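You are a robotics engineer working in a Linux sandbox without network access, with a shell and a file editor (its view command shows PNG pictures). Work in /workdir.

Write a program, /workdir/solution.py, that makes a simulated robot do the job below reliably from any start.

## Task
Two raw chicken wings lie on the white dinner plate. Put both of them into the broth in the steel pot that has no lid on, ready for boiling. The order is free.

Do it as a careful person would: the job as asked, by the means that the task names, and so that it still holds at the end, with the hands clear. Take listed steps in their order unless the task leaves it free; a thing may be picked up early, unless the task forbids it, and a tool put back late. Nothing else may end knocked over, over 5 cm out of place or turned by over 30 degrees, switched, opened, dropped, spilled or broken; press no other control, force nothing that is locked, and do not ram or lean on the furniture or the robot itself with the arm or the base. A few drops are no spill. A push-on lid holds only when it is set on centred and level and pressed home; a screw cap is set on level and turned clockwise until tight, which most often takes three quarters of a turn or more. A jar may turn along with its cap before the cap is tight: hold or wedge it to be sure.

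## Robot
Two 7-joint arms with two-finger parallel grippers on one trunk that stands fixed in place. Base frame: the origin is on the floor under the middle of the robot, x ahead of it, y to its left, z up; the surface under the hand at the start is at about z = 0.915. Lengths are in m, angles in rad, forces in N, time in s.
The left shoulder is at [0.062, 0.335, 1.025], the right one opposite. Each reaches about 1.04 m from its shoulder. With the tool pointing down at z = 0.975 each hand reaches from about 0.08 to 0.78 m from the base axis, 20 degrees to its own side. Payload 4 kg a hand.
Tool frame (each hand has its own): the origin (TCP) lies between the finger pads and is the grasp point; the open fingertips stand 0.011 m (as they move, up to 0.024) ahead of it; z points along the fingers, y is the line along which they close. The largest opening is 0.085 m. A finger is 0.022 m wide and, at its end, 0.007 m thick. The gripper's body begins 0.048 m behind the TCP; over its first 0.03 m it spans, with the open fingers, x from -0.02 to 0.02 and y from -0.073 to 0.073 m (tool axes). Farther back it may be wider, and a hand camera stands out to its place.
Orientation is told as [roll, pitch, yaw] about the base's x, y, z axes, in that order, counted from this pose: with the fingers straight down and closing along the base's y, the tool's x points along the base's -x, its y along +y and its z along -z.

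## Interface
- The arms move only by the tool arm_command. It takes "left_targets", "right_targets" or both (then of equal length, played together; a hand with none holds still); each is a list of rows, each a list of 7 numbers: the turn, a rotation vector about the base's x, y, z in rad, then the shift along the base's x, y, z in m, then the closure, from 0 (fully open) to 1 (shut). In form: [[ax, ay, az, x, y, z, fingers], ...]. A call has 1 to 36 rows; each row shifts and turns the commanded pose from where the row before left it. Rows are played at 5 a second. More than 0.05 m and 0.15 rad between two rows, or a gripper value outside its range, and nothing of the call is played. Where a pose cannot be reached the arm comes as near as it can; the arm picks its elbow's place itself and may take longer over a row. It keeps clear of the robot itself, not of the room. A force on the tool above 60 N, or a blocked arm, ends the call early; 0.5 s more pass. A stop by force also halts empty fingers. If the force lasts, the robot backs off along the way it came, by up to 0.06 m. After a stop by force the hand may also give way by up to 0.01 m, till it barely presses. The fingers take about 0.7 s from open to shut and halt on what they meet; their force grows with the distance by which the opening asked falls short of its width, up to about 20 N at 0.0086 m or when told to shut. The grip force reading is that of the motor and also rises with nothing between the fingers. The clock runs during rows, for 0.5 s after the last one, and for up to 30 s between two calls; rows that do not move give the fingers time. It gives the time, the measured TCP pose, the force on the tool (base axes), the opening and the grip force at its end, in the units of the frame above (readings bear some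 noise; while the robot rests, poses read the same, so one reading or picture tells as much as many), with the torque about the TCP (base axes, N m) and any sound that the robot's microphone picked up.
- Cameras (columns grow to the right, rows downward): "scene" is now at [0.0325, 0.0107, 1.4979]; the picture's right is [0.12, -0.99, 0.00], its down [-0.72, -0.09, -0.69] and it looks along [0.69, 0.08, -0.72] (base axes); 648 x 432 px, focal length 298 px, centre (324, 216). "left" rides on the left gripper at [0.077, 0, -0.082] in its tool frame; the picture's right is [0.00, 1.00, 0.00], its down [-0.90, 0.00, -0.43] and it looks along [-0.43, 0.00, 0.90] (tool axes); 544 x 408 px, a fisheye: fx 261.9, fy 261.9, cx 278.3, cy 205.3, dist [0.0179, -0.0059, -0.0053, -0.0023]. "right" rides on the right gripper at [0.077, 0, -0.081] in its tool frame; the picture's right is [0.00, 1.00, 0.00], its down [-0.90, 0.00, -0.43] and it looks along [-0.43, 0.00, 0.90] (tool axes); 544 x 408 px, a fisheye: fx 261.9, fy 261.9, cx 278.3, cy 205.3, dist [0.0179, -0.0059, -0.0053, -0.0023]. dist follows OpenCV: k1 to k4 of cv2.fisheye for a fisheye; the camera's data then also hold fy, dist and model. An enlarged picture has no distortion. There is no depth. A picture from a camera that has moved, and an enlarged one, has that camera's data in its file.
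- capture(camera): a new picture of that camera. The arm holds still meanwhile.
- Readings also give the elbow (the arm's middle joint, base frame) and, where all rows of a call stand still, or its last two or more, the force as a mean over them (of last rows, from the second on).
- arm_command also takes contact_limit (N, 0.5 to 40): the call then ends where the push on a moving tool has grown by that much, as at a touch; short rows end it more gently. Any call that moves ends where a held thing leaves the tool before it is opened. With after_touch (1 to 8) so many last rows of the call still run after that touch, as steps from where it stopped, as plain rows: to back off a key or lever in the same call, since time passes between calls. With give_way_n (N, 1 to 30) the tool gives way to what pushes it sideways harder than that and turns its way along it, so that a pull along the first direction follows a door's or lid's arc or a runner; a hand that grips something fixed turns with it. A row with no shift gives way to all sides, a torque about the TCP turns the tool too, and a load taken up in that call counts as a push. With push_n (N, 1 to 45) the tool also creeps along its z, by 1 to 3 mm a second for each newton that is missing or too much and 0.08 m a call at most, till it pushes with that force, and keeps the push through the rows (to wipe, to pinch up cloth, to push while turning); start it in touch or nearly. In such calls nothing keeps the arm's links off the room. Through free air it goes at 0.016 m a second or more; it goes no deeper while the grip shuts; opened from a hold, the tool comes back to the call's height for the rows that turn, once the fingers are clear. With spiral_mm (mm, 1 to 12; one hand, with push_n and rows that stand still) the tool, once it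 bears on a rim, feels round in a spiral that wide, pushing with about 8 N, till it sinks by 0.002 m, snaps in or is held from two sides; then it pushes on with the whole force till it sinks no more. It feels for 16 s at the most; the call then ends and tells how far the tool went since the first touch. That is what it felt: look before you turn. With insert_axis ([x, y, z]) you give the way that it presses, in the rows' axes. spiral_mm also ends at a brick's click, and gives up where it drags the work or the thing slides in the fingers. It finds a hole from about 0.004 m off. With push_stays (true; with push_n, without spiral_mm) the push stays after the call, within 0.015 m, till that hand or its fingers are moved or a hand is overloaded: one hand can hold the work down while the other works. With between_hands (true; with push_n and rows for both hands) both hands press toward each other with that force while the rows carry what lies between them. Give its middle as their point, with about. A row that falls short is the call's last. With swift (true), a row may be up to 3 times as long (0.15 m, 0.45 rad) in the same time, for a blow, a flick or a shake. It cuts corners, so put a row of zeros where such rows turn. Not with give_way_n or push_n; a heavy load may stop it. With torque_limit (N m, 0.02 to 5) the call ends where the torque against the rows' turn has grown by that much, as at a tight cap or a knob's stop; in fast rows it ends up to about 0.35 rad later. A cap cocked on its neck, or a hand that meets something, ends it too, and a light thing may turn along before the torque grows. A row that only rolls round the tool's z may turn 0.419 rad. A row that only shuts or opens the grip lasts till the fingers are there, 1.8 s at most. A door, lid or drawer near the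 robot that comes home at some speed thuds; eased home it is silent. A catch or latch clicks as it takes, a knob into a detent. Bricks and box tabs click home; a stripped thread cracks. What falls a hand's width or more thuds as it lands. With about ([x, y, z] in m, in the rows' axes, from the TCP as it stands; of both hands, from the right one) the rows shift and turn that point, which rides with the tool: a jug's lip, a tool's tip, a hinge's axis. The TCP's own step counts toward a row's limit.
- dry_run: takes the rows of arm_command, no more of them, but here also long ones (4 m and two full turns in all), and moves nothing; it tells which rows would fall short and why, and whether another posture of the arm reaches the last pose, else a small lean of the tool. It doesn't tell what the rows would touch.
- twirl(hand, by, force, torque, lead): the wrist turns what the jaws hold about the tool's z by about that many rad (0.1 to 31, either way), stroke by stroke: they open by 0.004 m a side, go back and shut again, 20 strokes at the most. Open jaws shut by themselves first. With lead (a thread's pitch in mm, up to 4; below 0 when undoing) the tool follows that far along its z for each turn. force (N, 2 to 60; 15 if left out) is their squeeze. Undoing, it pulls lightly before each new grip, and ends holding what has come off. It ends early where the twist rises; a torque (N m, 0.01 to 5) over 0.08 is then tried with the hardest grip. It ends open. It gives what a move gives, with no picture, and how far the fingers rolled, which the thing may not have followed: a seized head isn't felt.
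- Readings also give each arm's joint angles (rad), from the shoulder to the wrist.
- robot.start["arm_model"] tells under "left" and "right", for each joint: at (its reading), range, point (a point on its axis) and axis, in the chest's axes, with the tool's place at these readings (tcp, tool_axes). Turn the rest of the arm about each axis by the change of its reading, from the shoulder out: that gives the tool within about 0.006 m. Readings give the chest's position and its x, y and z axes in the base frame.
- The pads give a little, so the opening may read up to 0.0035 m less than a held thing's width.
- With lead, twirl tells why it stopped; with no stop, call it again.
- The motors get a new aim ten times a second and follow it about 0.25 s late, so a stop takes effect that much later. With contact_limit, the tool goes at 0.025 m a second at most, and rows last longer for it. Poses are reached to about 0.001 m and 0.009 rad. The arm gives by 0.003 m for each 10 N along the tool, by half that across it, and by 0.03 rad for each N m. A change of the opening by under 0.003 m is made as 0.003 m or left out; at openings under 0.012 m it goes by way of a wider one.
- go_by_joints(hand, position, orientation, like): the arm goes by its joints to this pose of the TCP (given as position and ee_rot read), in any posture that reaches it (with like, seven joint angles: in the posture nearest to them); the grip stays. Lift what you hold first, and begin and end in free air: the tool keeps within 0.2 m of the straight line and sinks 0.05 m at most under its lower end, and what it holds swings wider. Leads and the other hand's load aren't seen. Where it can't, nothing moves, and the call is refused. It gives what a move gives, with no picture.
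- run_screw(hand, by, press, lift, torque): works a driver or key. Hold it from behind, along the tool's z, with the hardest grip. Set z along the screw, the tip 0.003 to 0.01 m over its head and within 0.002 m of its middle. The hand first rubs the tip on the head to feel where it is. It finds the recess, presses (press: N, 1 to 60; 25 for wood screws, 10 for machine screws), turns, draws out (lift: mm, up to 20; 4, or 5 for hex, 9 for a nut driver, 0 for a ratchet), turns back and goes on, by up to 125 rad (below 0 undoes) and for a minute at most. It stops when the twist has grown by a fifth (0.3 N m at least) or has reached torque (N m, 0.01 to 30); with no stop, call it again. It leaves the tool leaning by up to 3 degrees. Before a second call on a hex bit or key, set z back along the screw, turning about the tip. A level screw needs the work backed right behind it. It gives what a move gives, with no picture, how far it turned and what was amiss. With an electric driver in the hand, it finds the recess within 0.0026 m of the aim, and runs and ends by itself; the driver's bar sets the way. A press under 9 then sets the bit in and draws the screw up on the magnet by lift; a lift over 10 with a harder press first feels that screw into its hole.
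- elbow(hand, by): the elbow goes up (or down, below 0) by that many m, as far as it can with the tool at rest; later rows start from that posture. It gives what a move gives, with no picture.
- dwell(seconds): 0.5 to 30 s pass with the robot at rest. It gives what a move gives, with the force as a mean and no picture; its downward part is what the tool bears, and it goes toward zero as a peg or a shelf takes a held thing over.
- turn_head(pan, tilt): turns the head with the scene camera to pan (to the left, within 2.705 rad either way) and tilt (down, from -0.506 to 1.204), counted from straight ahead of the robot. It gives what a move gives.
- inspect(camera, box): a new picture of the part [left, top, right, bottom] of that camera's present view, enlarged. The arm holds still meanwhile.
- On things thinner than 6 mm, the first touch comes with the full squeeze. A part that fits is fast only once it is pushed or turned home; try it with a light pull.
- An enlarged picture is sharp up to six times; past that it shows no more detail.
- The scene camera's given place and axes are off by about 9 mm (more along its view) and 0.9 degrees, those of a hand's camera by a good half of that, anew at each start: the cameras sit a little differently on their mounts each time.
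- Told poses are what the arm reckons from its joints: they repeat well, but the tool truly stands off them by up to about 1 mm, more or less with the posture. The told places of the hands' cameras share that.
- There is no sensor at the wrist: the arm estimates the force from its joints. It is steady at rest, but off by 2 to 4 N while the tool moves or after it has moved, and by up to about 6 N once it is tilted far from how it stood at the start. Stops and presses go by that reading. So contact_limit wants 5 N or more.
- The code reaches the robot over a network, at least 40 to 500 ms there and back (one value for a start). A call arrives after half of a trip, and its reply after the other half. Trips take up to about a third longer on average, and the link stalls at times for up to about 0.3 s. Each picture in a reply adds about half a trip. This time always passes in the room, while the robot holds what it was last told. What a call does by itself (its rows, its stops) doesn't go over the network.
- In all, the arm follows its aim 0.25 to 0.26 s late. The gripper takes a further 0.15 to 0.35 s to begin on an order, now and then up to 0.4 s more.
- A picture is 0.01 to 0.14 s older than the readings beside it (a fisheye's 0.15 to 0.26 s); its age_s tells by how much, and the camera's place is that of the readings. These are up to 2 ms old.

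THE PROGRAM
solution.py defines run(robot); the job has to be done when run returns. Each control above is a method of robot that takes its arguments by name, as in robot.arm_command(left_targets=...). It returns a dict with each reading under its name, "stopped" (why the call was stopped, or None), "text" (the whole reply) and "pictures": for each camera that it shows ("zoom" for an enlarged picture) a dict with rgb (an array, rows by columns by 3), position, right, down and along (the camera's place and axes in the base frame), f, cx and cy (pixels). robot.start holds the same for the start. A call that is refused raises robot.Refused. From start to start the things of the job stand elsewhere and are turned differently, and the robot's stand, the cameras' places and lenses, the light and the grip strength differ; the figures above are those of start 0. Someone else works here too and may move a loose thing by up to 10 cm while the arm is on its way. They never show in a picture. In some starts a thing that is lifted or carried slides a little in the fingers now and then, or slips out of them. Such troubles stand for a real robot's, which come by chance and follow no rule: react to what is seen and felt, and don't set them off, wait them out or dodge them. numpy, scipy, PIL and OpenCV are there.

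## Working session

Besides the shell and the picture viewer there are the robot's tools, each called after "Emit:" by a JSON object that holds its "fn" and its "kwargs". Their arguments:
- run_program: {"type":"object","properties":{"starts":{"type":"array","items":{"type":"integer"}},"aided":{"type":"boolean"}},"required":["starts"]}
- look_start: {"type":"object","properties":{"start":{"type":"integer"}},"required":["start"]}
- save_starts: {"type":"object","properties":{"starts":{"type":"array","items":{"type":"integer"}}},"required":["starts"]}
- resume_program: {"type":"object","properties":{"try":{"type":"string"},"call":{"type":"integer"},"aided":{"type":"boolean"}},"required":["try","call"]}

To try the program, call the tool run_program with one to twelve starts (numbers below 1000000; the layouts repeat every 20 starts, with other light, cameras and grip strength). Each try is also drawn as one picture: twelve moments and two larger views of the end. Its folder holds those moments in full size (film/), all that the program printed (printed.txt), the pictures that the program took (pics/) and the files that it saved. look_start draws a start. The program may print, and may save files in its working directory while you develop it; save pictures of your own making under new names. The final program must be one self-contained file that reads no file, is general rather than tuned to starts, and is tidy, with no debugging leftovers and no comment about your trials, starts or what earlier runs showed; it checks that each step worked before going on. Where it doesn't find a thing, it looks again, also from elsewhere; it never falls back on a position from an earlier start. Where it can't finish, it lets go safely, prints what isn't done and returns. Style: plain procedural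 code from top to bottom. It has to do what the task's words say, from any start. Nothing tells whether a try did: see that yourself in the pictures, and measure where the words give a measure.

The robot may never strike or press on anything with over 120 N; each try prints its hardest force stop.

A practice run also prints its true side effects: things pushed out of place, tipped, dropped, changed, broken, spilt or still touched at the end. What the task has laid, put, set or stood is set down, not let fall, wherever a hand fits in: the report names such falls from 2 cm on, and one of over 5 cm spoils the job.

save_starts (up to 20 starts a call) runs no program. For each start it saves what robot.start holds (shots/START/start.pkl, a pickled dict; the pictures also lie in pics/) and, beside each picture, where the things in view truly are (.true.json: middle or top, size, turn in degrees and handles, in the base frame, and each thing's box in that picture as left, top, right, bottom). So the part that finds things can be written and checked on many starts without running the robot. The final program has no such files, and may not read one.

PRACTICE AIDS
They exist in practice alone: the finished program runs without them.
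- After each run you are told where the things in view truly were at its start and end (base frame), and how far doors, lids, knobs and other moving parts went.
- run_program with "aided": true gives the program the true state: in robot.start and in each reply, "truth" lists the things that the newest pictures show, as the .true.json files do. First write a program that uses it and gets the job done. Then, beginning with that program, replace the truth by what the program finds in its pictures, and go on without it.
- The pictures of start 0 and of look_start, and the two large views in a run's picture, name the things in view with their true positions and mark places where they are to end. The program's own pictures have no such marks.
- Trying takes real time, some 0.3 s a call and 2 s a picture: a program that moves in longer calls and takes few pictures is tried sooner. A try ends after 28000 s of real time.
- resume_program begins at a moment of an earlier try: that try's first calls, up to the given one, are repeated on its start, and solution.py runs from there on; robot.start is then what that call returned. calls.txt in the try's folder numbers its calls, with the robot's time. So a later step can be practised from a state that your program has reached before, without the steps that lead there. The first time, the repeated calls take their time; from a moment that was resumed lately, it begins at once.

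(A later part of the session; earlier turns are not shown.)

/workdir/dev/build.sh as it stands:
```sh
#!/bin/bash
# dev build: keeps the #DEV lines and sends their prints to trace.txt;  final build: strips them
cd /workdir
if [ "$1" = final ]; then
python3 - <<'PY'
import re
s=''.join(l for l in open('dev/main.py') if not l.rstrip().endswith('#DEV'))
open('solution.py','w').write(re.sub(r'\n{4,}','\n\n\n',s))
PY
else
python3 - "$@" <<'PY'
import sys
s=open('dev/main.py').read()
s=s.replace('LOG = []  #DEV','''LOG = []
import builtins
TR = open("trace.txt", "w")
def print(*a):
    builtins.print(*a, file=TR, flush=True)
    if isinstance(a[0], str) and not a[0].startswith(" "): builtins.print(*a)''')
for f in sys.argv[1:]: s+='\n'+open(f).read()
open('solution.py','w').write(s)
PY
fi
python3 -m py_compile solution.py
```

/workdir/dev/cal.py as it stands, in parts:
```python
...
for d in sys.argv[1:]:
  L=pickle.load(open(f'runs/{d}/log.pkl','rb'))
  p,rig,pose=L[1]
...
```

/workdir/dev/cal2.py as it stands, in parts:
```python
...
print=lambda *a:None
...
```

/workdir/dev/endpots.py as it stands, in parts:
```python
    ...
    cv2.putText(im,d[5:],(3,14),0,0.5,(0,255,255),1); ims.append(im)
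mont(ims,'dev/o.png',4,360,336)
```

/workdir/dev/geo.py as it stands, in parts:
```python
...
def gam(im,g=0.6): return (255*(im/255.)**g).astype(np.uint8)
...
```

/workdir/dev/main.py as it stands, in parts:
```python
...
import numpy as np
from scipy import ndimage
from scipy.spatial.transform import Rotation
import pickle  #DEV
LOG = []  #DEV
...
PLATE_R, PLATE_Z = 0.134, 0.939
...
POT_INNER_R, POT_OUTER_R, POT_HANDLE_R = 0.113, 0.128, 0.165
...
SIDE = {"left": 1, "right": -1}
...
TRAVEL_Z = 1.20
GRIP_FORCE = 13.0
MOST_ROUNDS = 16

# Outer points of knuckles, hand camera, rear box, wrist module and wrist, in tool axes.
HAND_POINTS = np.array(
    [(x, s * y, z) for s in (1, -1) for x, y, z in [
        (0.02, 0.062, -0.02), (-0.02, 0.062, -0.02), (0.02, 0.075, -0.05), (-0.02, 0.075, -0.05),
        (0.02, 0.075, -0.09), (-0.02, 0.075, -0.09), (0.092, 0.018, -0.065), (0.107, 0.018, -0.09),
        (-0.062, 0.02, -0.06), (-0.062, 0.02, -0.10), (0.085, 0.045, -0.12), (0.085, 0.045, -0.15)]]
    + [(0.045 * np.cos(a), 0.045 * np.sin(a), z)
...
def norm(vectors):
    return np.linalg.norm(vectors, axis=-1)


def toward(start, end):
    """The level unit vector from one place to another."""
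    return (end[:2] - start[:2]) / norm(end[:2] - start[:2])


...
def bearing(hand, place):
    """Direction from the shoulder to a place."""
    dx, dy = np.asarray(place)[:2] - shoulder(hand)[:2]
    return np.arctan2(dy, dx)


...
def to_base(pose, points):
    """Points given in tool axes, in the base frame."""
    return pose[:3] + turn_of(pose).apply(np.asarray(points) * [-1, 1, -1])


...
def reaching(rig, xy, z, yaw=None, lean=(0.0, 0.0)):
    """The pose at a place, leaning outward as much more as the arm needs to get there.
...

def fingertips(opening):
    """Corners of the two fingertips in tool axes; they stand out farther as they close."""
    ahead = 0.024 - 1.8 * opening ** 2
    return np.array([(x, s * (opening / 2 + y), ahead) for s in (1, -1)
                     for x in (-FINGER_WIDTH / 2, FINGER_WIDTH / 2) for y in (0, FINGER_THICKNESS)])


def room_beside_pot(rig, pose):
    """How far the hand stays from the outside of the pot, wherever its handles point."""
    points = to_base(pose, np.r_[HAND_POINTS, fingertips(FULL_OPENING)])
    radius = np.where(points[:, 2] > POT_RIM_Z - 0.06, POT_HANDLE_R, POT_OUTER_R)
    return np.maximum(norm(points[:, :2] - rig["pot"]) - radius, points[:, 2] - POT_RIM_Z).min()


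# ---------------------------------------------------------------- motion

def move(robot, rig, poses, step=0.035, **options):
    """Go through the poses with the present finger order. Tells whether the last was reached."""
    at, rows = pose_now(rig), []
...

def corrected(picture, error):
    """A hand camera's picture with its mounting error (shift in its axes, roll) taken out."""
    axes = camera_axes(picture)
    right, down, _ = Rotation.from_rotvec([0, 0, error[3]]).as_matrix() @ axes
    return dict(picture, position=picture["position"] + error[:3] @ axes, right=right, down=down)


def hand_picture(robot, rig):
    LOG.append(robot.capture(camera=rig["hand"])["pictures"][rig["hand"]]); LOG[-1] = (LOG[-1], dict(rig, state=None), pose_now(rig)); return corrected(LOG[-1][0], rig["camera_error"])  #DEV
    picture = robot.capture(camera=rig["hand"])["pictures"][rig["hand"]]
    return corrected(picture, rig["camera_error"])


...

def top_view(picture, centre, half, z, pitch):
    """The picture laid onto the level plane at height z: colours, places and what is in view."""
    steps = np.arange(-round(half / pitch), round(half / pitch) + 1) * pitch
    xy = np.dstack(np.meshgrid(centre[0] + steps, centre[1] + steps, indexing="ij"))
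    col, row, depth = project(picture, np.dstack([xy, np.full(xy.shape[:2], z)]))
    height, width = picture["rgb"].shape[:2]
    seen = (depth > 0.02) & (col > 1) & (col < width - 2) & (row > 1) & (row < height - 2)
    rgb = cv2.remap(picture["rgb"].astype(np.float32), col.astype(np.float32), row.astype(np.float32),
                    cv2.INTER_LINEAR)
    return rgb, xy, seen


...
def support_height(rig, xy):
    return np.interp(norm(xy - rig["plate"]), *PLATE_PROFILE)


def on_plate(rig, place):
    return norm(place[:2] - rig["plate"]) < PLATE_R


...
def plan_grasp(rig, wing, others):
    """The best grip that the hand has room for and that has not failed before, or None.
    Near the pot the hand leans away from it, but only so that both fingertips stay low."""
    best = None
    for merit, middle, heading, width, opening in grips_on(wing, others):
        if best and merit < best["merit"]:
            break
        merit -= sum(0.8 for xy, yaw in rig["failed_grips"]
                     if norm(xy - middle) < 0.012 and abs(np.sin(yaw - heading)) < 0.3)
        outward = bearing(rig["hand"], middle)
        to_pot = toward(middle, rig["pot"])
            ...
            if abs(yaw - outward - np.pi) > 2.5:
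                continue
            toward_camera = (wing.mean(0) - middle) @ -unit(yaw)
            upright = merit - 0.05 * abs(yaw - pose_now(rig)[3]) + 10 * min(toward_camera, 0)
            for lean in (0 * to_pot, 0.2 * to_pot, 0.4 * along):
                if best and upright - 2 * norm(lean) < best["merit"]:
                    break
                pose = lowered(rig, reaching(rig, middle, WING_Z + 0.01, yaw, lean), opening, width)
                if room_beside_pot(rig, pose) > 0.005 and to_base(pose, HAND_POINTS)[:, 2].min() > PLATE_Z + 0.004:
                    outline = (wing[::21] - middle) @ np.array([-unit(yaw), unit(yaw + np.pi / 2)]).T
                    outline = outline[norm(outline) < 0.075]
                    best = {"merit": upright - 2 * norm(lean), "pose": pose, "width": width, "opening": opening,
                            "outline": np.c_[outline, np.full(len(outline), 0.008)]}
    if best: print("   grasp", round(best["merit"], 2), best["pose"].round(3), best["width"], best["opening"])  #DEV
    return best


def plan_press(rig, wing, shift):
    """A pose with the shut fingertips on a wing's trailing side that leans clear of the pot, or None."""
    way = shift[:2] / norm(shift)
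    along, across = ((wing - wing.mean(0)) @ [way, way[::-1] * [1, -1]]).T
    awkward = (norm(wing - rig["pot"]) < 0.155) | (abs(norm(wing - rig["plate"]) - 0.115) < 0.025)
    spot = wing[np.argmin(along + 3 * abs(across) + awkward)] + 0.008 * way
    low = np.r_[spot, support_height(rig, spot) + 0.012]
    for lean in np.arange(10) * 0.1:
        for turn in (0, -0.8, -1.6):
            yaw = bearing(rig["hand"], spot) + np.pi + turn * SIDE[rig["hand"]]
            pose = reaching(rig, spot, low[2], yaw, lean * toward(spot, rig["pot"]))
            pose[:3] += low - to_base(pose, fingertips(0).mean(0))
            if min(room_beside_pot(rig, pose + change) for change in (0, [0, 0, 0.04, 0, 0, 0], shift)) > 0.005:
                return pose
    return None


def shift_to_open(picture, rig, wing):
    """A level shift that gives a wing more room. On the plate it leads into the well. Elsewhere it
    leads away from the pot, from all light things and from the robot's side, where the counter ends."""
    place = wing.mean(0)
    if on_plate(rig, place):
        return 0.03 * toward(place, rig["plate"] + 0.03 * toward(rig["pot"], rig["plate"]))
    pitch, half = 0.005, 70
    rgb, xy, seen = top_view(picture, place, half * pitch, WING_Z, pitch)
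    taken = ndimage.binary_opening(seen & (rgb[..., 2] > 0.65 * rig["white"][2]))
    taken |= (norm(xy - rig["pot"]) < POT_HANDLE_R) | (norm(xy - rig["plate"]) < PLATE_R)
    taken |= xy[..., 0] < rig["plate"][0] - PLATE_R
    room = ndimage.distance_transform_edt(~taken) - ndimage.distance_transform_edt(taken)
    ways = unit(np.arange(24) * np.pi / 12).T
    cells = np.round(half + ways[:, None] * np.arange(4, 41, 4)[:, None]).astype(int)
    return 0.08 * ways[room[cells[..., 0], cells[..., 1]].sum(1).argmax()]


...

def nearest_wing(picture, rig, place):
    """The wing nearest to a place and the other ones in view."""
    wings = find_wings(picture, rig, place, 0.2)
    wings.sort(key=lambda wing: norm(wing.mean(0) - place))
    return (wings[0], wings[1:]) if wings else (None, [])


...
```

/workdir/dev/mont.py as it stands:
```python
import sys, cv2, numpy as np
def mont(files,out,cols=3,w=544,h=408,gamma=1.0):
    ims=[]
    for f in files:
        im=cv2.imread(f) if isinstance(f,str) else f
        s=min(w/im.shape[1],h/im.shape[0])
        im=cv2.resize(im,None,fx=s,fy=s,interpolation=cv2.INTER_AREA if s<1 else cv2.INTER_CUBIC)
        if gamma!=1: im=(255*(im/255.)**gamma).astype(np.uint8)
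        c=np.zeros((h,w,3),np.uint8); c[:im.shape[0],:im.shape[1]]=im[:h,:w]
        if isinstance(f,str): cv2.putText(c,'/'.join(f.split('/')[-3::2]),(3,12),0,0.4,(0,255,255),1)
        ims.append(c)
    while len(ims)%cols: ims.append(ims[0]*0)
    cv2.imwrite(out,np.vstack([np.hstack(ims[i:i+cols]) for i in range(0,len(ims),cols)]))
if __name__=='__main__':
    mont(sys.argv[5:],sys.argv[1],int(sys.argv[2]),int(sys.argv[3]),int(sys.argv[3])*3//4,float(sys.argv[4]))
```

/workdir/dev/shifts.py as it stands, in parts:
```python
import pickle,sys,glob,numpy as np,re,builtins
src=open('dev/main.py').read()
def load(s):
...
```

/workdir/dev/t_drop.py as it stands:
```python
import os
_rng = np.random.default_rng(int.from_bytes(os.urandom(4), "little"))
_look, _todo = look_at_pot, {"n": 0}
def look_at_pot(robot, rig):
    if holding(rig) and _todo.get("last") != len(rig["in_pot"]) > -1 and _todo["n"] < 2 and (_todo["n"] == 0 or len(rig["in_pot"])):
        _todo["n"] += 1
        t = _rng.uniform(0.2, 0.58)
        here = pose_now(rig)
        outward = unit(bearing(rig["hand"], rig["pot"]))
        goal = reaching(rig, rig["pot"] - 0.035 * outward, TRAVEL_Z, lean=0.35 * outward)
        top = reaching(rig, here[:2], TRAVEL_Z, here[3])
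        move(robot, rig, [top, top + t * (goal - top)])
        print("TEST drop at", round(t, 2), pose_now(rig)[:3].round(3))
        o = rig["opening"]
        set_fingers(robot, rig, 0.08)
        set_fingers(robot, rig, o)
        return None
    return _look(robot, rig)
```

```bash
cd /workdir && python3 - <<'EOF'
s=open('dev/main.py').read()
s=s.replace('''from scipy import ndimage
''','''from scipy import ndimage
from scipy.spatial import KDTree
''')
s=s.replace('''GRIP_FORCE = 13.0
''','''GRIP_FORCE = 13.0
FAIR_GRIP_MERIT = 7.0
''')
s=s.replace('''best["width"], best["opening"])  #DEV
    return best
''','''best["width"], best["opening"])  #DEV
    return best if best and (best["merit"] > FAIR_GRIP_MERIT or on_plate(rig, wing.mean(0))) else None
''')
s=s.replace('''    """The best grip that the hand has room for and that has not failed before, or None.
    Near the pot the hand leans away from it, but only so that both fingertips stay low."""''','''    """The best grip that the hand has room for and that has not failed before, or None; off the plate
    it has to be a fair one. Near the pot the hand leans away, but so that both fingertips stay low."""''')
s=s.replace('''    """A pose with the shut fingertips on a wing's trailing side that leans clear of the pot, or None."""
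    way = shift[:2] / norm(shift)
    along, across = ((wing - wing.mean(0)) @ [way, way[::-1] * [1, -1]]).T
    awkward = (norm(wing - rig["pot"]) < 0.155) | (abs(norm(wing - rig["plate"]) - 0.115) < 0.025)
    spot = wing[np.argmin(along + 3 * abs(across) + awkward)] + 0.008 * way
''','''    """A pose with the shut fingertips on the flesh of a wing's trailing side, clear of the pot, or None."""
    way = shift[:2] / norm(shift)
    cover = KDTree(wing).query_ball_point(wing, 0.009, return_length=True)
    flesh = wing[cover > 0.95 * cover.max()]
    along, across = ((flesh - wing.mean(0)) @ [way, way[::-1] * [1, -1]]).T
    awkward = (norm(flesh - rig["pot"]) < 0.155) | (abs(norm(flesh - rig["plate"]) - 0.115) < 0.025)
    spot = flesh[np.argmin(along + 3 * abs(across) + awkward)]
''')
open('dev/main.py','w').write(s)
EOF
python3 - <<'EOF'
import pickle,sys,glob,numpy as np,re,cv2,time
sys.path.insert(0,'dev')
from mont import mont
from geo import gam
def load(f):
    g={'print':lambda *a:None}; exec(open(f).read(),g); return g
A=load('dev/main_v3.py'); B=load('dev/main.py'); ims=[]
for d,i in [('022_start107',21),('022_start107',33),('022_start101',17),('022_start102',32),('020_start102',15),('020_start105',16),('020_start106',14),('020_start106',20),('020_start107',18),('020_start107',20),('020_start108',21),('020_start104',14)]:
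    p,rig,pose=pickle.load(open(f'runs/{d}/log.pkl','rb'))[i]
    pic=A['corrected'](p,rig['camera_error'])
    w,_=A['nearest_wing'](pic,rig,rig['plate']+[0.13,0.1])
    if w is None: print(d,i,None); continue
    rgb,xy,_=A['top_view'](pic,w.mean(0),0.13,0.938,0.001)
    im=gam(rgb.astype(np.uint8)[...,::-1].copy(),0.7)
    for G,c in ((A,(255,0,0)),(B,(0,255,0))):
        s=np.r_[G['shift_to_open'](pic,rig,w),0,0,0,0]; t=time.time(); q=G['plan_press'](rig,w,s)
        if q is None: print(d,i,'none',c); continue
        a=G['to_base'](q,G['fingertips'](0).mean(0))[:2]
        px=lambda v:tuple(np.round((v-w.mean(0))*1000+130).astype(int)[::-1].tolist())
        cv2.circle(im,px(a),4,c,-1); cv2.line(im,px(a),px(a+s[:2]),c,1)
    im=im[::-1,::-1].copy(); cv2.putText(im,f'{d} {i}',(3,14),0,0.45,(0,255,255),1); ims.append(im)
mont(ims,'dev/o.png',4,300,300)
EOF
```

```text
022_start107 21 none (255, 0, 0)
022_start107 21 none (0, 255, 0)
020_start105 16 none (0, 255, 0)
```

View /workdir/dev/o.png

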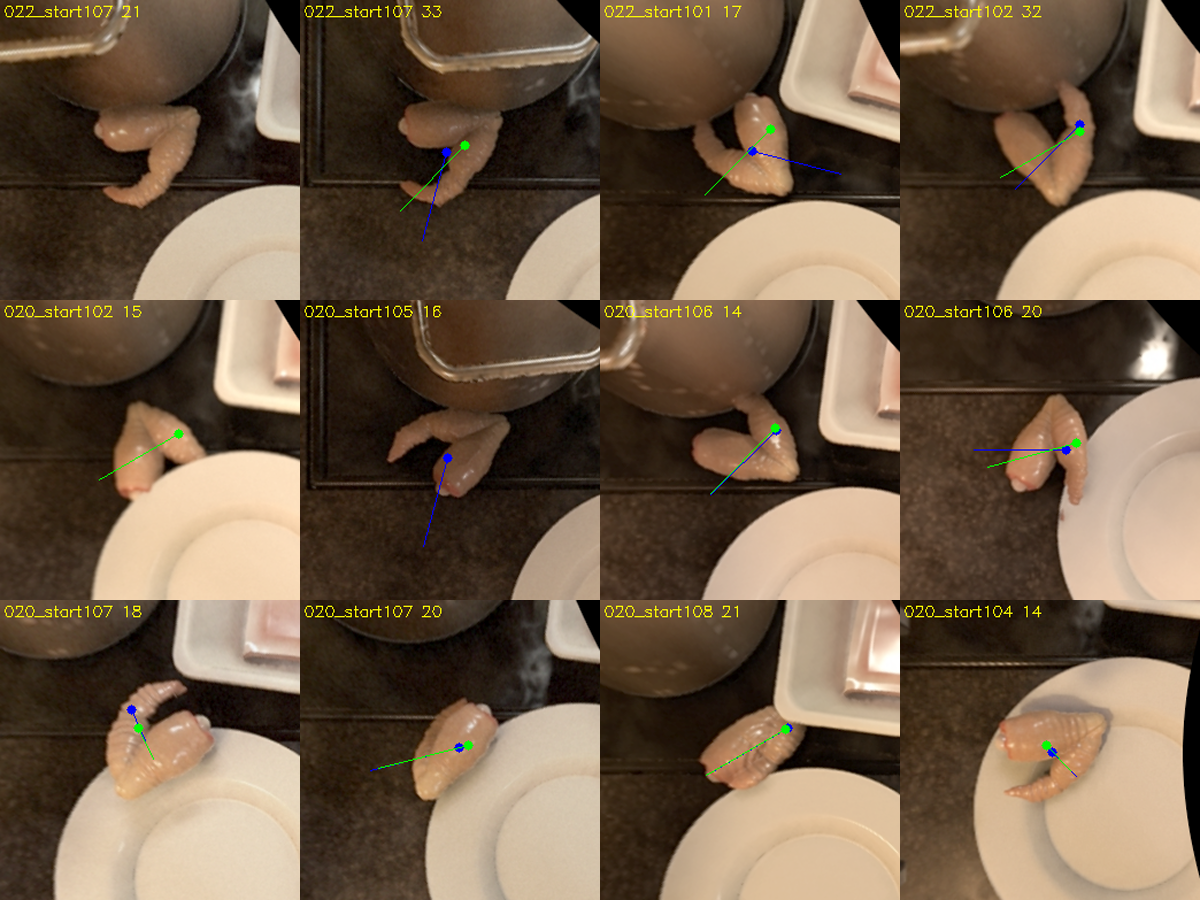

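```bash
cd /workdir && python3 - <<'EOF'
s=open('dev/main.py').read()
s=s.replace('''    awkward = (norm(flesh - rig["pot"]) < 0.155) | (abs(norm(flesh - rig["plate"]) - 0.115) < 0.025)
    spot = flesh[np.argmin(along + 3 * abs(across) + awkward)]
''','''    under_handle = np.maximum(POT_HANDLE_R - norm(flesh - rig["pot"]), 0)
    over_rim = abs(norm(flesh - rig["plate"]) - 0.115) < 0.025
    spot = flesh[np.argmin(along + 3 * abs(across) + 20 * under_handle + over_rim)]
''')
open('dev/main.py','w').write(s)
EOF
python3 - <<'EOF'
import pickle,sys,glob,numpy as np,re,cv2,time
def load(f):
    g={'print':lambda *a:None}; exec(open(f).read(),g); return g
B=load('dev/main.py')
for d,i in [('022_start107',21),('022_start107',27),('022_start107',33),('022_start101',17),('022_start102',32),('020_start102',15),('020_start105',16),('020_start106',14),('020_start106',20),('020_start107',18),('020_start107',20),('020_start108',21),('020_start104',14)]:
    p,rig,pose=pickle.load(open(f'runs/{d}/log.pkl','rb'))[i]
    pic=B['corrected'](p,rig['camera_error'])
    w,_=B['nearest_wing'](pic,rig,rig['plate']+[0.13,0.1])
    s=np.r_[B['shift_to_open'](pic,rig,w),0,0,0,0]; t=time.time(); q=B['plan_press'](rig,w,s)
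    print(d,i,None if q is None else (q.round(2),np.linalg.norm(B['to_base'](q,B['fingertips'](0).mean(0))[:2]-rig['pot']).round(3)),round(time.time()-t,2))
EOF
dev/build.sh dev/t_drop.py
```

```text
022_start107 21 (array([ 0.5 , -0.01,  0.94,  0.91,  0.87,  0.23]), np.float64(0.165)) 0.05
022_start107 27 None 0.04
022_start107 33 (array([ 0.5 ,  0.05,  0.94,  2.59,  0.9 , -0.09]), np.float64(0.165)) 0.05
022_start101 17 (array([ 0.55, -0.09,  0.95,  0.85,  0.52,  0.47]), np.float64(0.165)) 0.06
022_start102 32 (array([ 0.52, -0.  ,  0.94,  0.94,  0.71,  0.36]), np.float64(0.165)) 0.06
020_start102 15 (array([ 0.5 , -0.01,  0.95,  0.9 ,  0.44,  0.23]), np.float64(0.192)) 0.03
020_start105 16 (array([ 0.5 ,  0.12,  0.94,  2.7 ,  0.88, -0.17]), np.float64(0.166)) 0.04
020_start106 14 None 0.05
020_start106 20 (array([0.44, 0.1 , 0.95, 0.99, 0.  , 0.  ]), np.float64(0.244)) 0.03
020_start107 18 (array([ 0.49, -0.06,  0.95,  0.82,  0.36,  0.17]), np.float64(0.198)) 0.02
020_start107 20 (array([ 0.46, -0.03,  0.95,  0.82,  0.19,  0.05]), np.float64(0.221)) 0.02
020_start108 21 (array([ 0.52, -0.05,  0.95,  0.87,  0.31,  0.26]), np.float64(0.199)) 0.02
020_start104 14 (array([ 0.42, -0.05,  0.97,  2.33,  0.  ,  0.  ]), np.float64(0.273)) 0.02
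```

```bash
cd /workdir && python3 - <<'EOF'
s=open('dev/main.py').read()
a=s.index('def plan_press'); b=s.index('def shift_to_open')
s=s[:a]+'''def plan_press(rig, wing, shift):
    """A pose with the shut fingertips on the flesh of a wing's trailing side, clear of the pot, or None."""
    way = shift[:2] / norm(shift)
    cover = KDTree(wing).query_ball_point(wing, 0.009, return_length=True)
    flesh = wing[cover > 0.95 * cover.max()]
    along, across = ((flesh - wing.mean(0)) @ [way, way[::-1] * [1, -1]]).T
    over_rim = abs(norm(flesh - rig["plate"]) - 0.115) < 0.025
    for off_pot in np.arange(0.155, 0.20, 0.01):
        too_near = np.maximum(off_pot - norm(flesh - rig["pot"]), 0)
        spot = flesh[np.argmin(along + 3 * abs(across) + 20 * too_near + over_rim)]
        low = np.r_[spot, support_height(rig, spot) + 0.012]
        for lean in np.arange(11) * 0.1:
            for turn in np.arange(7) * -0.4:
                yaw = bearing(rig["hand"], spot) + np.pi + turn * SIDE[rig["hand"]]
                pose = reaching(rig, spot, low[2], yaw, lean * toward(spot, rig["pot"]))
                pose[:3] += low - to_base(pose, fingertips(0).mean(0))
                if all(hand_is_clear(rig, pose + change) for change in (0, [0, 0, 0.04, 0, 0, 0], shift)):
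                    return pose
    return None


'''+s[b:]
s=s.replace('''                if room_beside_pot(rig, pose) > 0.005 and to_base(pose, HAND_POINTS)[:, 2].min() > PLATE_Z + 0.004:
''','''                if hand_is_clear(rig, pose):
''')
s=s.replace('''

# ---------------------------------------------------------------- motion
''','''

def hand_is_clear(rig, pose):
    """Whether the hand stays off the pot and its body above the plate's rim."""
    return room_beside_pot(rig, pose) > 0.005 and to_base(pose, HAND_POINTS)[:, 2].min() > PLATE_Z + 0.004


# ---------------------------------------------------------------- motion
''')
open('dev/main.py','w').write(s)
EOF
python3 - <<'EOF'
import pickle,sys,glob,numpy as np,re,cv2,time
def load(f):
    g={'print':lambda *a:None}; exec(open(f).read(),g); return g
B=load('dev/main.py')
for d,i in [('022_start107',21),('022_start107',27),('022_start107',33),('022_start101',17),('022_start102',32),('020_start102',15),('020_start105',16),('020_start106',14),('020_start106',20),('020_start107',18),('020_start107',20),('020_start108',21),('020_start104',14)]:
    p,rig,pose=pickle.load(open(f'runs/{d}/log.pkl','rb'))[i]
    pic=B['corrected'](p,rig['camera_error'])
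    w,_=B['nearest_wing'](pic,rig,rig['plate']+[0.13,0.1])
    s=np.r_[B['shift_to_open'](pic,rig,w),0,0,0,0]; t=time.time(); q=B['plan_press'](rig,w,s)
    print(d,i,None if q is None else (q.round(2),np.linalg.norm(B['to_base'](q,B['fingertips'](0).mean(0))[:2]-rig['pot']).round(3)),round(time.time()-t,2))
EOF
dev/build.sh dev/t_drop.py
```

```text
022_start107 21 (array([ 0.49, -0.01,  0.95,  0.09,  0.49,  0.11]), np.float64(0.186)) 0.06
022_start107 27 (array([0.49, 0.02, 0.95, 0.13, 0.6 , 0.05]), np.float64(0.175)) 0.04
022_start107 33 (array([ 0.47,  0.07,  0.95,  0.2 ,  0.39, -0.08]), np.float64(0.201)) 0.07
022_start101 17 (array([ 0.52, -0.09,  0.95,  0.82,  0.48,  0.37]), np.float64(0.185)) 0.06
022_start102 32 (array([ 0.51, -0.  ,  0.95,  0.53,  0.54,  0.26]), np.float64(0.175)) 0.05
020_start102 15 (array([ 0.5 , -0.01,  0.95,  0.9 ,  0.44,  0.23]), np.float64(0.192)) 0.02
020_start105 16 (array([ 0.48,  0.12,  0.95,  0.28,  0.49, -0.09]), np.float64(0.188)) 0.06
020_start106 14 (array([0.5 , 0.07, 0.95, 0.23, 0.57, 0.18]), np.float64(0.175)) 0.04
020_start106 20 (array([0.44, 0.1 , 0.95, 0.99, 0.  , 0.  ]), np.float64(0.244)) 0.02
020_start107 18 (array([ 0.49, -0.06,  0.95,  0.82,  0.36,  0.17]), np.float64(0.198)) 0.02
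020_start107 20 (array([ 0.46, -0.03,  0.95,  0.82,  0.19,  0.05]), np.float64(0.221)) 0.02
020_start108 21 (array([ 0.52, -0.05,  0.95,  1.27,  0.31,  0.26]), np.float64(0.199)) 0.03
020_start104 14 (array([ 0.42, -0.05,  0.97,  2.33,  0.  ,  0.  ]), np.float64(0.273)) 0.03
```

```bash
cd /workdir && python3 - <<'EOF'
s=open('dev/main.py').read()
old=s[s.index('def hand_is_clear'):s.index('# ---------------------------------------------------------------- motion')]
s=s.replace(old,'')
s=s.replace('''def on_plate(rig, place):''','''def hand_is_clear(rig, pose):
    """Whether the hand stays off the pot, and its body off the plate and the counter."""
    points = to_base(pose, HAND_POINTS)
    return min(room_beside_pot(rig, pose), (points[:, 2] - support_height(rig, points[:, :2])).min()) > 0.005


def on_plate(rig, place):''')
open('dev/main.py','w').write(s)
EOF
python3 - <<'EOF'
import pickle,sys,glob,numpy as np,re,cv2,time
def load(f):
    g={'print':lambda *a:None}; exec(open(f).read(),g); return g
B=load('dev/main.py')
for d,i in [('022_start107',21),('022_start107',27),('022_start107',33),('022_start101',17),('022_start102',32),('020_start102',15),('020_start105',16),('020_start106',14),('020_start106',20),('020_start107',18),('020_start107',20),('020_start108',21),('020_start104',14)]:
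    p,rig,pose=pickle.load(open(f'runs/{d}/log.pkl','rb'))[i]
    pic=B['corrected'](p,rig['camera_error'])
    w,_=B['nearest_wing'](pic,rig,rig['plate']+[0.13,0.1])
    s=np.r_[B['shift_to_open'](pic,rig,w),0,0,0,0]; t=time.time(); q=B['plan_press'](rig,w,s)
    print(d,i,None if q is None else (q.round(2),np.linalg.norm(B['to_base'](q,B['fingertips'](0).mean(0))[:2]-rig['pot']).round(3)),round(time.time()-t,2))
EOF
dev/build.sh dev/t_drop.py
```

```text
022_start107 21 (array([ 0.49, -0.01,  0.95,  0.09,  0.49,  0.11]), np.float64(0.186)) 0.09
022_start107 27 (array([0.49, 0.02, 0.95, 0.13, 0.6 , 0.05]), np.float64(0.175)) 0.07
022_start107 33 (array([ 0.5 ,  0.05,  0.94,  0.19,  0.8 , -0.08]), np.float64(0.165)) 0.05
022_start101 17 (array([ 0.52, -0.09,  0.95,  0.82,  0.48,  0.37]), np.float64(0.185)) 0.09
022_start102 32 (array([ 0.51, -0.  ,  0.95,  0.53,  0.54,  0.26]), np.float64(0.175)) 0.08
020_start102 15 (array([ 0.5 , -0.01,  0.95,  0.9 ,  0.44,  0.23]), np.float64(0.192)) 0.03
020_start105 16 (array([ 0.5 ,  0.12,  0.94,  0.3 ,  0.78, -0.15]), np.float64(0.166)) 0.05
020_start106 14 (array([0.5 , 0.07, 0.95, 0.23, 0.57, 0.18]), np.float64(0.175)) 0.07
020_start106 20 (array([0.44, 0.1 , 0.95, 0.99, 0.  , 0.  ]), np.float64(0.244)) 0.02
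020_start107 18 (array([ 0.49, -0.06,  0.95,  0.82,  0.36,  0.17]), np.float64(0.198)) 0.04
020_start107 20 (array([ 0.46, -0.03,  0.95,  0.82,  0.19,  0.05]), np.float64(0.221)) 0.03
020_start108 21 (array([ 0.52, -0.05,  0.95,  1.27,  0.31,  0.26]), np.float64(0.199)) 0.03
020_start104 14 (array([ 0.42, -0.05,  0.97,  2.33,  0.  ,  0.  ]), np.float64(0.273)) 0.03
```

Emit:
{"fn": "run_program", "kwargs": {"starts": [101,102,103,104,105,106,107,108]}}

```text
start 101: the program ran to its end; ended at 293 s after 148 calls; force stops 0; side effects: none; picture: runs/025_start101/film.png
truly, at the start (base frame, m): chicken wing middle [0.414, -0.12, 0.938]; stock pot middle [0.68, 0.033, 1.003], turned -90.0 degrees; chicken wing middle [0.317, -0.122, 0.936]; dinner plate middle [0.36, -0.12, 0.927], turned -90.0 degrees; salt canister lid middle [0.789, 0.327, 1.06], turned -28.0 degrees; trivet middle [0.62, 0.64, 0.924], turned -90.0 degrees; red salt canister middle [0.789, 0.327, 0.989], turned -28.0 degrees
truly, at the end (base frame, m): stock pot middle [0.684, 0.032, 1.003], turned -89.0 degrees; dinner plate middle [0.361, -0.118, 0.927], turned -88.0 degrees; foam meat tray middle [0.623, -0.281, 0.938], turned -97.0 degrees; soaked meat pad middle [0.622, -0.283, 0.922], its own corners [[0.566, -0.141, 0.921], [0.529, -0.397, 0.921], [0.669, -0.42, 0.928], [0.708, -0.168, 0.925]], 100% lying open; salt canister lid middle [0.789, 0.327, 1.06], turned -28.0 degrees
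truly, parts that move: top pantry drawers pan drawer slides from 0 (shut) to 475 (open) mm: 0 at the start, 0 to 0 on the way, 0 at the end; left rear knob turns from 180 (shut) to 0 (open) degrees: 180 at the start, 180 to 180 on the way, 180 at the end; left front knob turns from 180 (shut) to 0 (open) degrees: 180 at the start, 180 to 180 on the way, 180 at the end; middle pantry drawers pan drawer slides from 0 (shut) to 475 (open) mm: 0 at the start, 0 to 0 on the way, 0 at the end; timer start button slides from 0 (shut) to 4 (open) mm: -0 at the start, -0 to -0 on the way, -0 at the end
TEST drop at 0.46 [ 0.476 -0.033  1.2  ]
TEST drop at 0.39 [0.526 0.046 1.2  ]
Both wings lie in the broth.

start 102: the program ran to its end; ended at 429 s after 184 calls; force stops 0; side effects: wing was dropped, not set down; chicken wing was let fall 25 cm into its place; picture: runs/025_start102/film.png
truly, at the start (base frame, m): chicken wing middle [0.414, -0.07, 0.938]; stock pot middle [0.68, 0.083, 1.003], turned -90.0 degrees; chicken wing middle [0.317, -0.072, 0.936]; dinner plate middle [0.36, -0.07, 0.927], turned -90.0 degrees; salt canister lid middle [0.789, 0.377, 1.06], turned -28.0 degrees; red salt canister middle [0.789, 0.377, 0.989], turned -28.0 degrees
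truly, at the end (base frame, m): stock pot middle [0.68, 0.083, 1.003], turned -90.0 degrees; chicken wing middle [0.535, 0.076, 0.929]; salt canister lid middle [0.789, 0.377, 1.06], turned -28.0 degrees; foam meat tray middle [0.623, -0.231, 0.938], turned -97.0 degrees; soaked meat pad middle [0.622, -0.233, 0.922], its own corners [[0.566, -0.091, 0.921], [0.529, -0.347, 0.921], [0.669, -0.37, 0.928], [0.708, -0.118, 0.925]], 100% lying open; dinner plate middle [0.36, -0.07, 0.927], turned -90.0 degrees
truly, parts that move: top pantry drawers pan drawer slides from 0 (shut) to 475 (open) mm: 0 at the start, 0 to 0 on the way, 0 at the end; left rear knob turns from 180 (shut) to 0 (open) degrees: 180 at the start, 180 to 180 on the way, 180 at the end; left front knob turns from 180 (shut) to 0 (open) degrees: 180 at the start, 180 to 180 on the way, 180 at the end; middle pantry drawers pan drawer slides from 0 (shut) to 475 (open) mm: 0 at the start, 0 to 0 on the way, 0 at the end; timer start button slides from 0 (shut) to 4 (open) mm: -0 at the start, -0 to -0 on the way, -0 at the end
TEST drop at 0.54 [0.501 0.028 1.201]
Not done: only 1 of the two wings could be seen in the broth.

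start 103: the program ran to its end; ended at 329 s after 156 calls; force stops 0; side effects: none; picture: runs/025_start103/film.png
truly, at the start (base frame, m): chicken wing middle [0.414, -0.02, 0.938]; stock pot middle [0.68, 0.133, 1.003], turned -90.0 degrees; chicken wing middle [0.317, -0.022, 0.936]; foam meat tray middle [0.623, -0.181, 0.938], turned -97.0 degrees; soaked meat pad middle [0.622, -0.183, 0.922], its own corners [[0.566, -0.041, 0.921], [0.529, -0.297, 0.921], [0.669, -0.32, 0.928], [0.708, -0.068, 0.925]], 100% lying open; dinner plate middle [0.36, -0.02, 0.927], turned -90.0 degrees; tongs middle [0.656, -0.545, 0.93], turned 0.0 degrees; salt canister lid middle [0.789, 0.427, 1.06], turned -28.0 degrees; top pantry drawers pan drawer middle [0.447, -0.08, 0.782], slid to 0.0 (shut 0.0, open 0.475)
truly, at the end (base frame, m): stock pot middle [0.68, 0.133, 1.003], turned -90.0 degrees; salt canister lid middle [0.789, 0.427, 1.06], turned -28.0 degrees; dinner plate middle [0.36, -0.02, 0.927], turned -90.0 degrees; tongs middle [0.656, -0.545, 0.93], turned 0.0 degrees
truly, parts that move: top pantry drawers pan drawer slides from 0 (shut) to 475 (open) mm: 0 at the start, 0 to 0 on the way, 0 at the end; left rear knob turns from 180 (shut) to 0 (open) degrees: 180 at the start, 180 to 180 on the way, 180 at the end; left front knob turns from 180 (shut) to 0 (open) degrees: 180 at the start, 180 to 180 on the way, 180 at the end; middle pantry drawers pan drawer slides from 0 (shut) to 475 (open) mm: 0 at the start, 0 to 0 on the way, 0 at the end; timer start button slides from 0 (shut) to 4 (open) mm: -0 at the start, -0 to -0 on the way, -0 at the end
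TEST drop at 0.47 [0.477 0.069 1.2  ]
TEST drop at 0.57 [0.558 0.144 1.199]
Both wings lie in the broth.

start 104: the program ran to its end; ended at 403 s after 181 calls; force stops 0; side effects: wing was dropped, not set down; chicken wing was let fall 23 cm into its place; picture: runs/025_start104/film.png
truly, at the start (base frame, m): chicken wing middle [0.414, -0.12, 0.938]; stock pot middle [0.68, 0.033, 1.003], turned -90.0 degrees; chicken wing middle [0.317, -0.122, 0.936]; dinner plate middle [0.36, -0.12, 0.927], turned -90.0 degrees; salt canister lid middle [0.789, 0.327, 1.06], turned -28.0 degrees; trivet middle [0.62, 0.64, 0.924], turned -90.0 degrees; red salt canister middle [0.789, 0.327, 0.989], turned -28.0 degrees
truly, at the end (base frame, m): stock pot middle [0.68, 0.033, 1.003], turned -90.0 degrees; chicken wing middle [0.537, -0.015, 0.93]; dinner plate middle [0.355, -0.122, 0.927], turned -87.0 degrees; foam meat tray middle [0.623, -0.281, 0.938], turned -97.0 degrees; soaked meat pad middle [0.622, -0.283, 0.922], its own corners [[0.566, -0.141, 0.921], [0.529, -0.397, 0.921], [0.669, -0.42, 0.928], [0.708, -0.168, 0.925]], 100% lying open; salt canister lid middle [0.789, 0.327, 1.06], turned -28.0 degrees
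truly, parts that move: top pantry drawers pan drawer slides from 0 (shut) to 475 (open) mm: 0 at the start, 0 to 0 on the way, 0 at the end; left rear knob turns from 180 (shut) to 0 (open) degrees: 180 at the start, 180 to 180 on the way, 180 at the end; left front knob turns from 180 (shut) to 0 (open) degrees: 180 at the start, 180 to 180 on the way, 180 at the end; timer start button slides from 0 (shut) to 4 (open) mm: -0 at the start, -0 to -0 on the way, -0 at the end; middle pantry drawers pan drawer slides from 0 (shut) to 475 (open) mm: 0 at the start, 0 to 0 on the way, 0 at the end
TEST drop at 0.47 [ 0.478 -0.032  1.199]
Not done: only 1 of the two wings could be seen in the broth.

start 105: the program ran to its end; ended at 168 s after 111 calls; force stops 0; side effects: wing was dropped, not set down; chicken wing was let fall 26 cm into its place; picture: runs/025_start105/film.png
truly, at the start (base frame, m): chicken wing middle [0.414, -0.07, 0.938]; stock pot middle [0.68, 0.083, 1.003], turned -90.0 degrees; chicken wing middle [0.317, -0.072, 0.936]; dinner plate middle [0.36, -0.07, 0.927], turned -90.0 degrees; foam meat tray middle [0.623, -0.231, 0.938], turned -97.0 degrees; soaked meat pad middle [0.622, -0.233, 0.922], its own corners [[0.566, -0.091, 0.921], [0.529, -0.347, 0.921], [0.669, -0.37, 0.928], [0.708, -0.118, 0.925]], 100% lying open; top pantry drawers pan drawer middle [0.447, -0.13, 0.782], slid to 0.0 (shut 0.0, open 0.475); tongs middle [0.656, -0.595, 0.93], turned 0.0 degrees
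truly, at the end (base frame, m): stock pot middle [0.68, 0.083, 1.003], turned -90.0 degrees; chicken wing middle [0.565, -0.023, 0.93]; salt canister lid middle [0.789, 0.377, 1.06], turned -28.0 degrees; foam meat tray middle [0.623, -0.231, 0.938], turned -97.0 degrees; soaked meat pad middle [0.622, -0.233, 0.922], its own corners [[0.566, -0.091, 0.921], [0.529, -0.347, 0.921], [0.669, -0.37, 0.928], [0.708, -0.118, 0.925]], 100% lying open; dinner plate middle [0.36, -0.07, 0.927], turned -90.0 degrees
truly, parts that move: top pantry drawers pan drawer slides from 0 (shut) to 475 (open) mm: 0 at the start, 0 to 0 on the way, 0 at the end; left rear knob turns from 180 (shut) to 0 (open) degrees: 180 at the start, 180 to 180 on the way, 180 at the end; left front knob turns from 180 (shut) to 0 (open) degrees: 180 at the start, 180 to 180 on the way, 180 at the end; middle pantry drawers pan drawer slides from 0 (shut) to 475 (open) mm: 0 at the start, 0 to 0 on the way, 0 at the end; timer start button slides from 0 (shut) to 4 (open) mm: -0 at the start, -0 to -0 on the way, -0 at the end
TEST drop at 0.53 [0.496 0.028 1.2  ]
Not done: only 1 of the two wings could be seen in the broth.

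start 106: the program ran to its end; ended at 404 s after 181 calls; force stops 0; side effects: none; picture: runs/025_start106/film.png
truly, at the start (base frame, m): chicken wing middle [0.414, -0.02, 0.938]; stock pot middle [0.68, 0.133, 1.003], turned -90.0 degrees; chicken wing middle [0.317, -0.022, 0.936]; foam meat tray middle [0.623, -0.181, 0.938], turned -97.0 degrees; soaked meat pad middle [0.622, -0.183, 0.922], its own corners [[0.566, -0.041, 0.921], [0.529, -0.297, 0.921], [0.669, -0.32, 0.928], [0.708, -0.068, 0.925]], 100% lying open; dinner plate middle [0.36, -0.02, 0.927], turned -90.0 degrees; tongs middle [0.656, -0.545, 0.93], turned 0.0 degrees; salt canister lid middle [0.789, 0.427, 1.06], turned -28.0 degrees; top pantry drawers pan drawer middle [0.447, -0.08, 0.782], slid to 0.0 (shut 0.0, open 0.475)
truly, at the end (base frame, m): stock pot middle [0.68, 0.133, 1.003], turned -90.0 degrees; chicken wing middle [0.537, 0.095, 0.93]; salt canister lid middle [0.789, 0.427, 1.06], turned -28.0 degrees; tongs middle [0.656, -0.545, 0.93], turned 0.0 degrees; dinner plate middle [0.354, -0.021, 0.927], turned -85.0 degrees
truly, parts that move: top pantry drawers pan drawer slides from 0 (shut) to 475 (open) mm: 0 at the start, 0 to 0 on the way, 0 at the end; left rear knob turns from 180 (shut) to 0 (open) degrees: 180 at the start, 180 to 180 on the way, 180 at the end; left front knob turns from 180 (shut) to 0 (open) degrees: 180 at the start, 180 to 180 on the way, 180 at the end; middle pantry drawers pan drawer slides from 0 (shut) to 475 (open) mm: 0 at the start, 0 to 0 on the way, 0 at the end; timer start button slides from 0 (shut) to 4 (open) mm: -0 at the start, -0 to -0 on the way, -0 at the end
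TEST drop at 0.45 [0.47  0.063 1.199]
Not done: only 1 of the two wings could be seen in the broth.

start 107: the program ran to its end; ended at 156 s after 114 calls; force stops 0; side effects: wing was dropped, not set down; chicken wing was let fall 26 cm into its place; picture: runs/025_start107/film.png
truly, at the start (base frame, m): chicken wing middle [0.414, -0.12, 0.938]; stock pot middle [0.68, 0.033, 1.003], turned -90.0 degrees; chicken wing middle [0.317, -0.122, 0.936]; salt canister lid middle [0.789, 0.327, 1.06], turned -28.0 degrees; red salt canister middle [0.789, 0.327, 0.989], turned -28.0 degrees; dinner plate middle [0.36, -0.12, 0.927], turned -90.0 degrees; trivet middle [0.62, 0.64, 0.924], turned -90.0 degrees; blue ceramic salt pig middle [0.895, 0.341, 0.996], turned -90.0 degrees
truly, at the end (base frame, m): stock pot middle [0.68, 0.033, 1.003], turned -90.0 degrees; chicken wing middle [0.56, -0.073, 0.93]; dinner plate middle [0.36, -0.12, 0.927], turned -90.0 degrees; foam meat tray middle [0.623, -0.281, 0.938], turned -97.0 degrees; soaked meat pad middle [0.622, -0.283, 0.922], its own corners [[0.566, -0.141, 0.921], [0.529, -0.397, 0.921], [0.669, -0.42, 0.928], [0.708, -0.168, 0.925]], 100% lying open; salt canister lid middle [0.789, 0.327, 1.06], turned -28.0 degrees
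truly, parts that move: top pantry drawers pan drawer slides from 0 (shut) to 475 (open) mm: 0 at the start, 0 to 0 on the way, 0 at the end; left rear knob turns from 180 (shut) to 0 (open) degrees: 180 at the start, 180 to 180 on the way, 180 at the end; left front knob turns from 180 (shut) to 0 (open) degrees: 180 at the start, 180 to 180 on the way, 180 at the end; middle pantry drawers pan drawer slides from 0 (shut) to 475 (open) mm: 0 at the start, 0 to 0 on the way, 0 at the end; timer start button slides from 0 (shut) to 4 (open) mm: -0 at the start, -0 to -0 on the way, -0 at the end
TEST drop at 0.55 [ 0.504 -0.019  1.2  ]
Not done: only 1 of the two wings could be seen in the broth.

start 108: the program ran to its end; ended at 235 s after 109 calls; force stops 0; side effects: none; picture: runs/025_start108/film.png
truly, at the start (base frame, m): chicken wing middle [0.414, -0.07, 0.938]; stock pot middle [0.68, 0.083, 1.003], turned -90.0 degrees; chicken wing middle [0.317, -0.072, 0.936]; dinner plate middle [0.36, -0.07, 0.927], turned -90.0 degrees; foam meat tray middle [0.623, -0.231, 0.938], turned -97.0 degrees; soaked meat pad middle [0.622, -0.233, 0.922], its own corners [[0.566, -0.091, 0.921], [0.529, -0.347, 0.921], [0.669, -0.37, 0.928], [0.708, -0.118, 0.925]], 100% lying open; top pantry drawers pan drawer middle [0.447, -0.13, 0.782], slid to 0.0 (shut 0.0, open 0.475); salt canister lid middle [0.789, 0.377, 1.06], turned -28.0 degrees; tongs middle [0.656, -0.595, 0.93], turned 0.0 degrees; red salt canister middle [0.789, 0.377, 0.989], turned -28.0 degrees
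truly, at the end (base frame, m): stock pot middle [0.68, 0.083, 1.003], turned -90.0 degrees; salt canister lid middle [0.789, 0.377, 1.06], turned -28.0 degrees; foam meat tray middle [0.623, -0.231, 0.938], turned -97.0 degrees; soaked meat pad middle [0.622, -0.233, 0.922], its own corners [[0.566, -0.091, 0.921], [0.529, -0.347, 0.921], [0.669, -0.37, 0.928], [0.708, -0.118, 0.925]], 100% lying open; dinner plate middle [0.36, -0.07, 0.927], turned -90.0 degrees
truly, parts that move: top pantry drawers pan drawer slides from 0 (shut) to 475 (open) mm: 0 at the start, 0 to 0 on the way, 0 at the end; left rear knob turns from 180 (shut) to 0 (open) degrees: 180 at the start, 180 to 180 on the way, 180 at the end; left front knob turns from 180 (shut) to 0 (open) degrees: 180 at the start, 180 to 180 on the way, 180 at the end; middle pantry drawers pan drawer slides from 0 (shut) to 475 (open) mm: 0 at the start, 0 to 0 on the way, 0 at the end; timer start button slides from 0 (shut) to 4 (open) mm: -0 at the start, -0 to -0 on the way, -0 at the end
TEST drop at 0.5 [0.488 0.018 1.2  ]
TEST drop at 0.46 [0.551 0.104 1.199]
Both wings lie in the broth.
```

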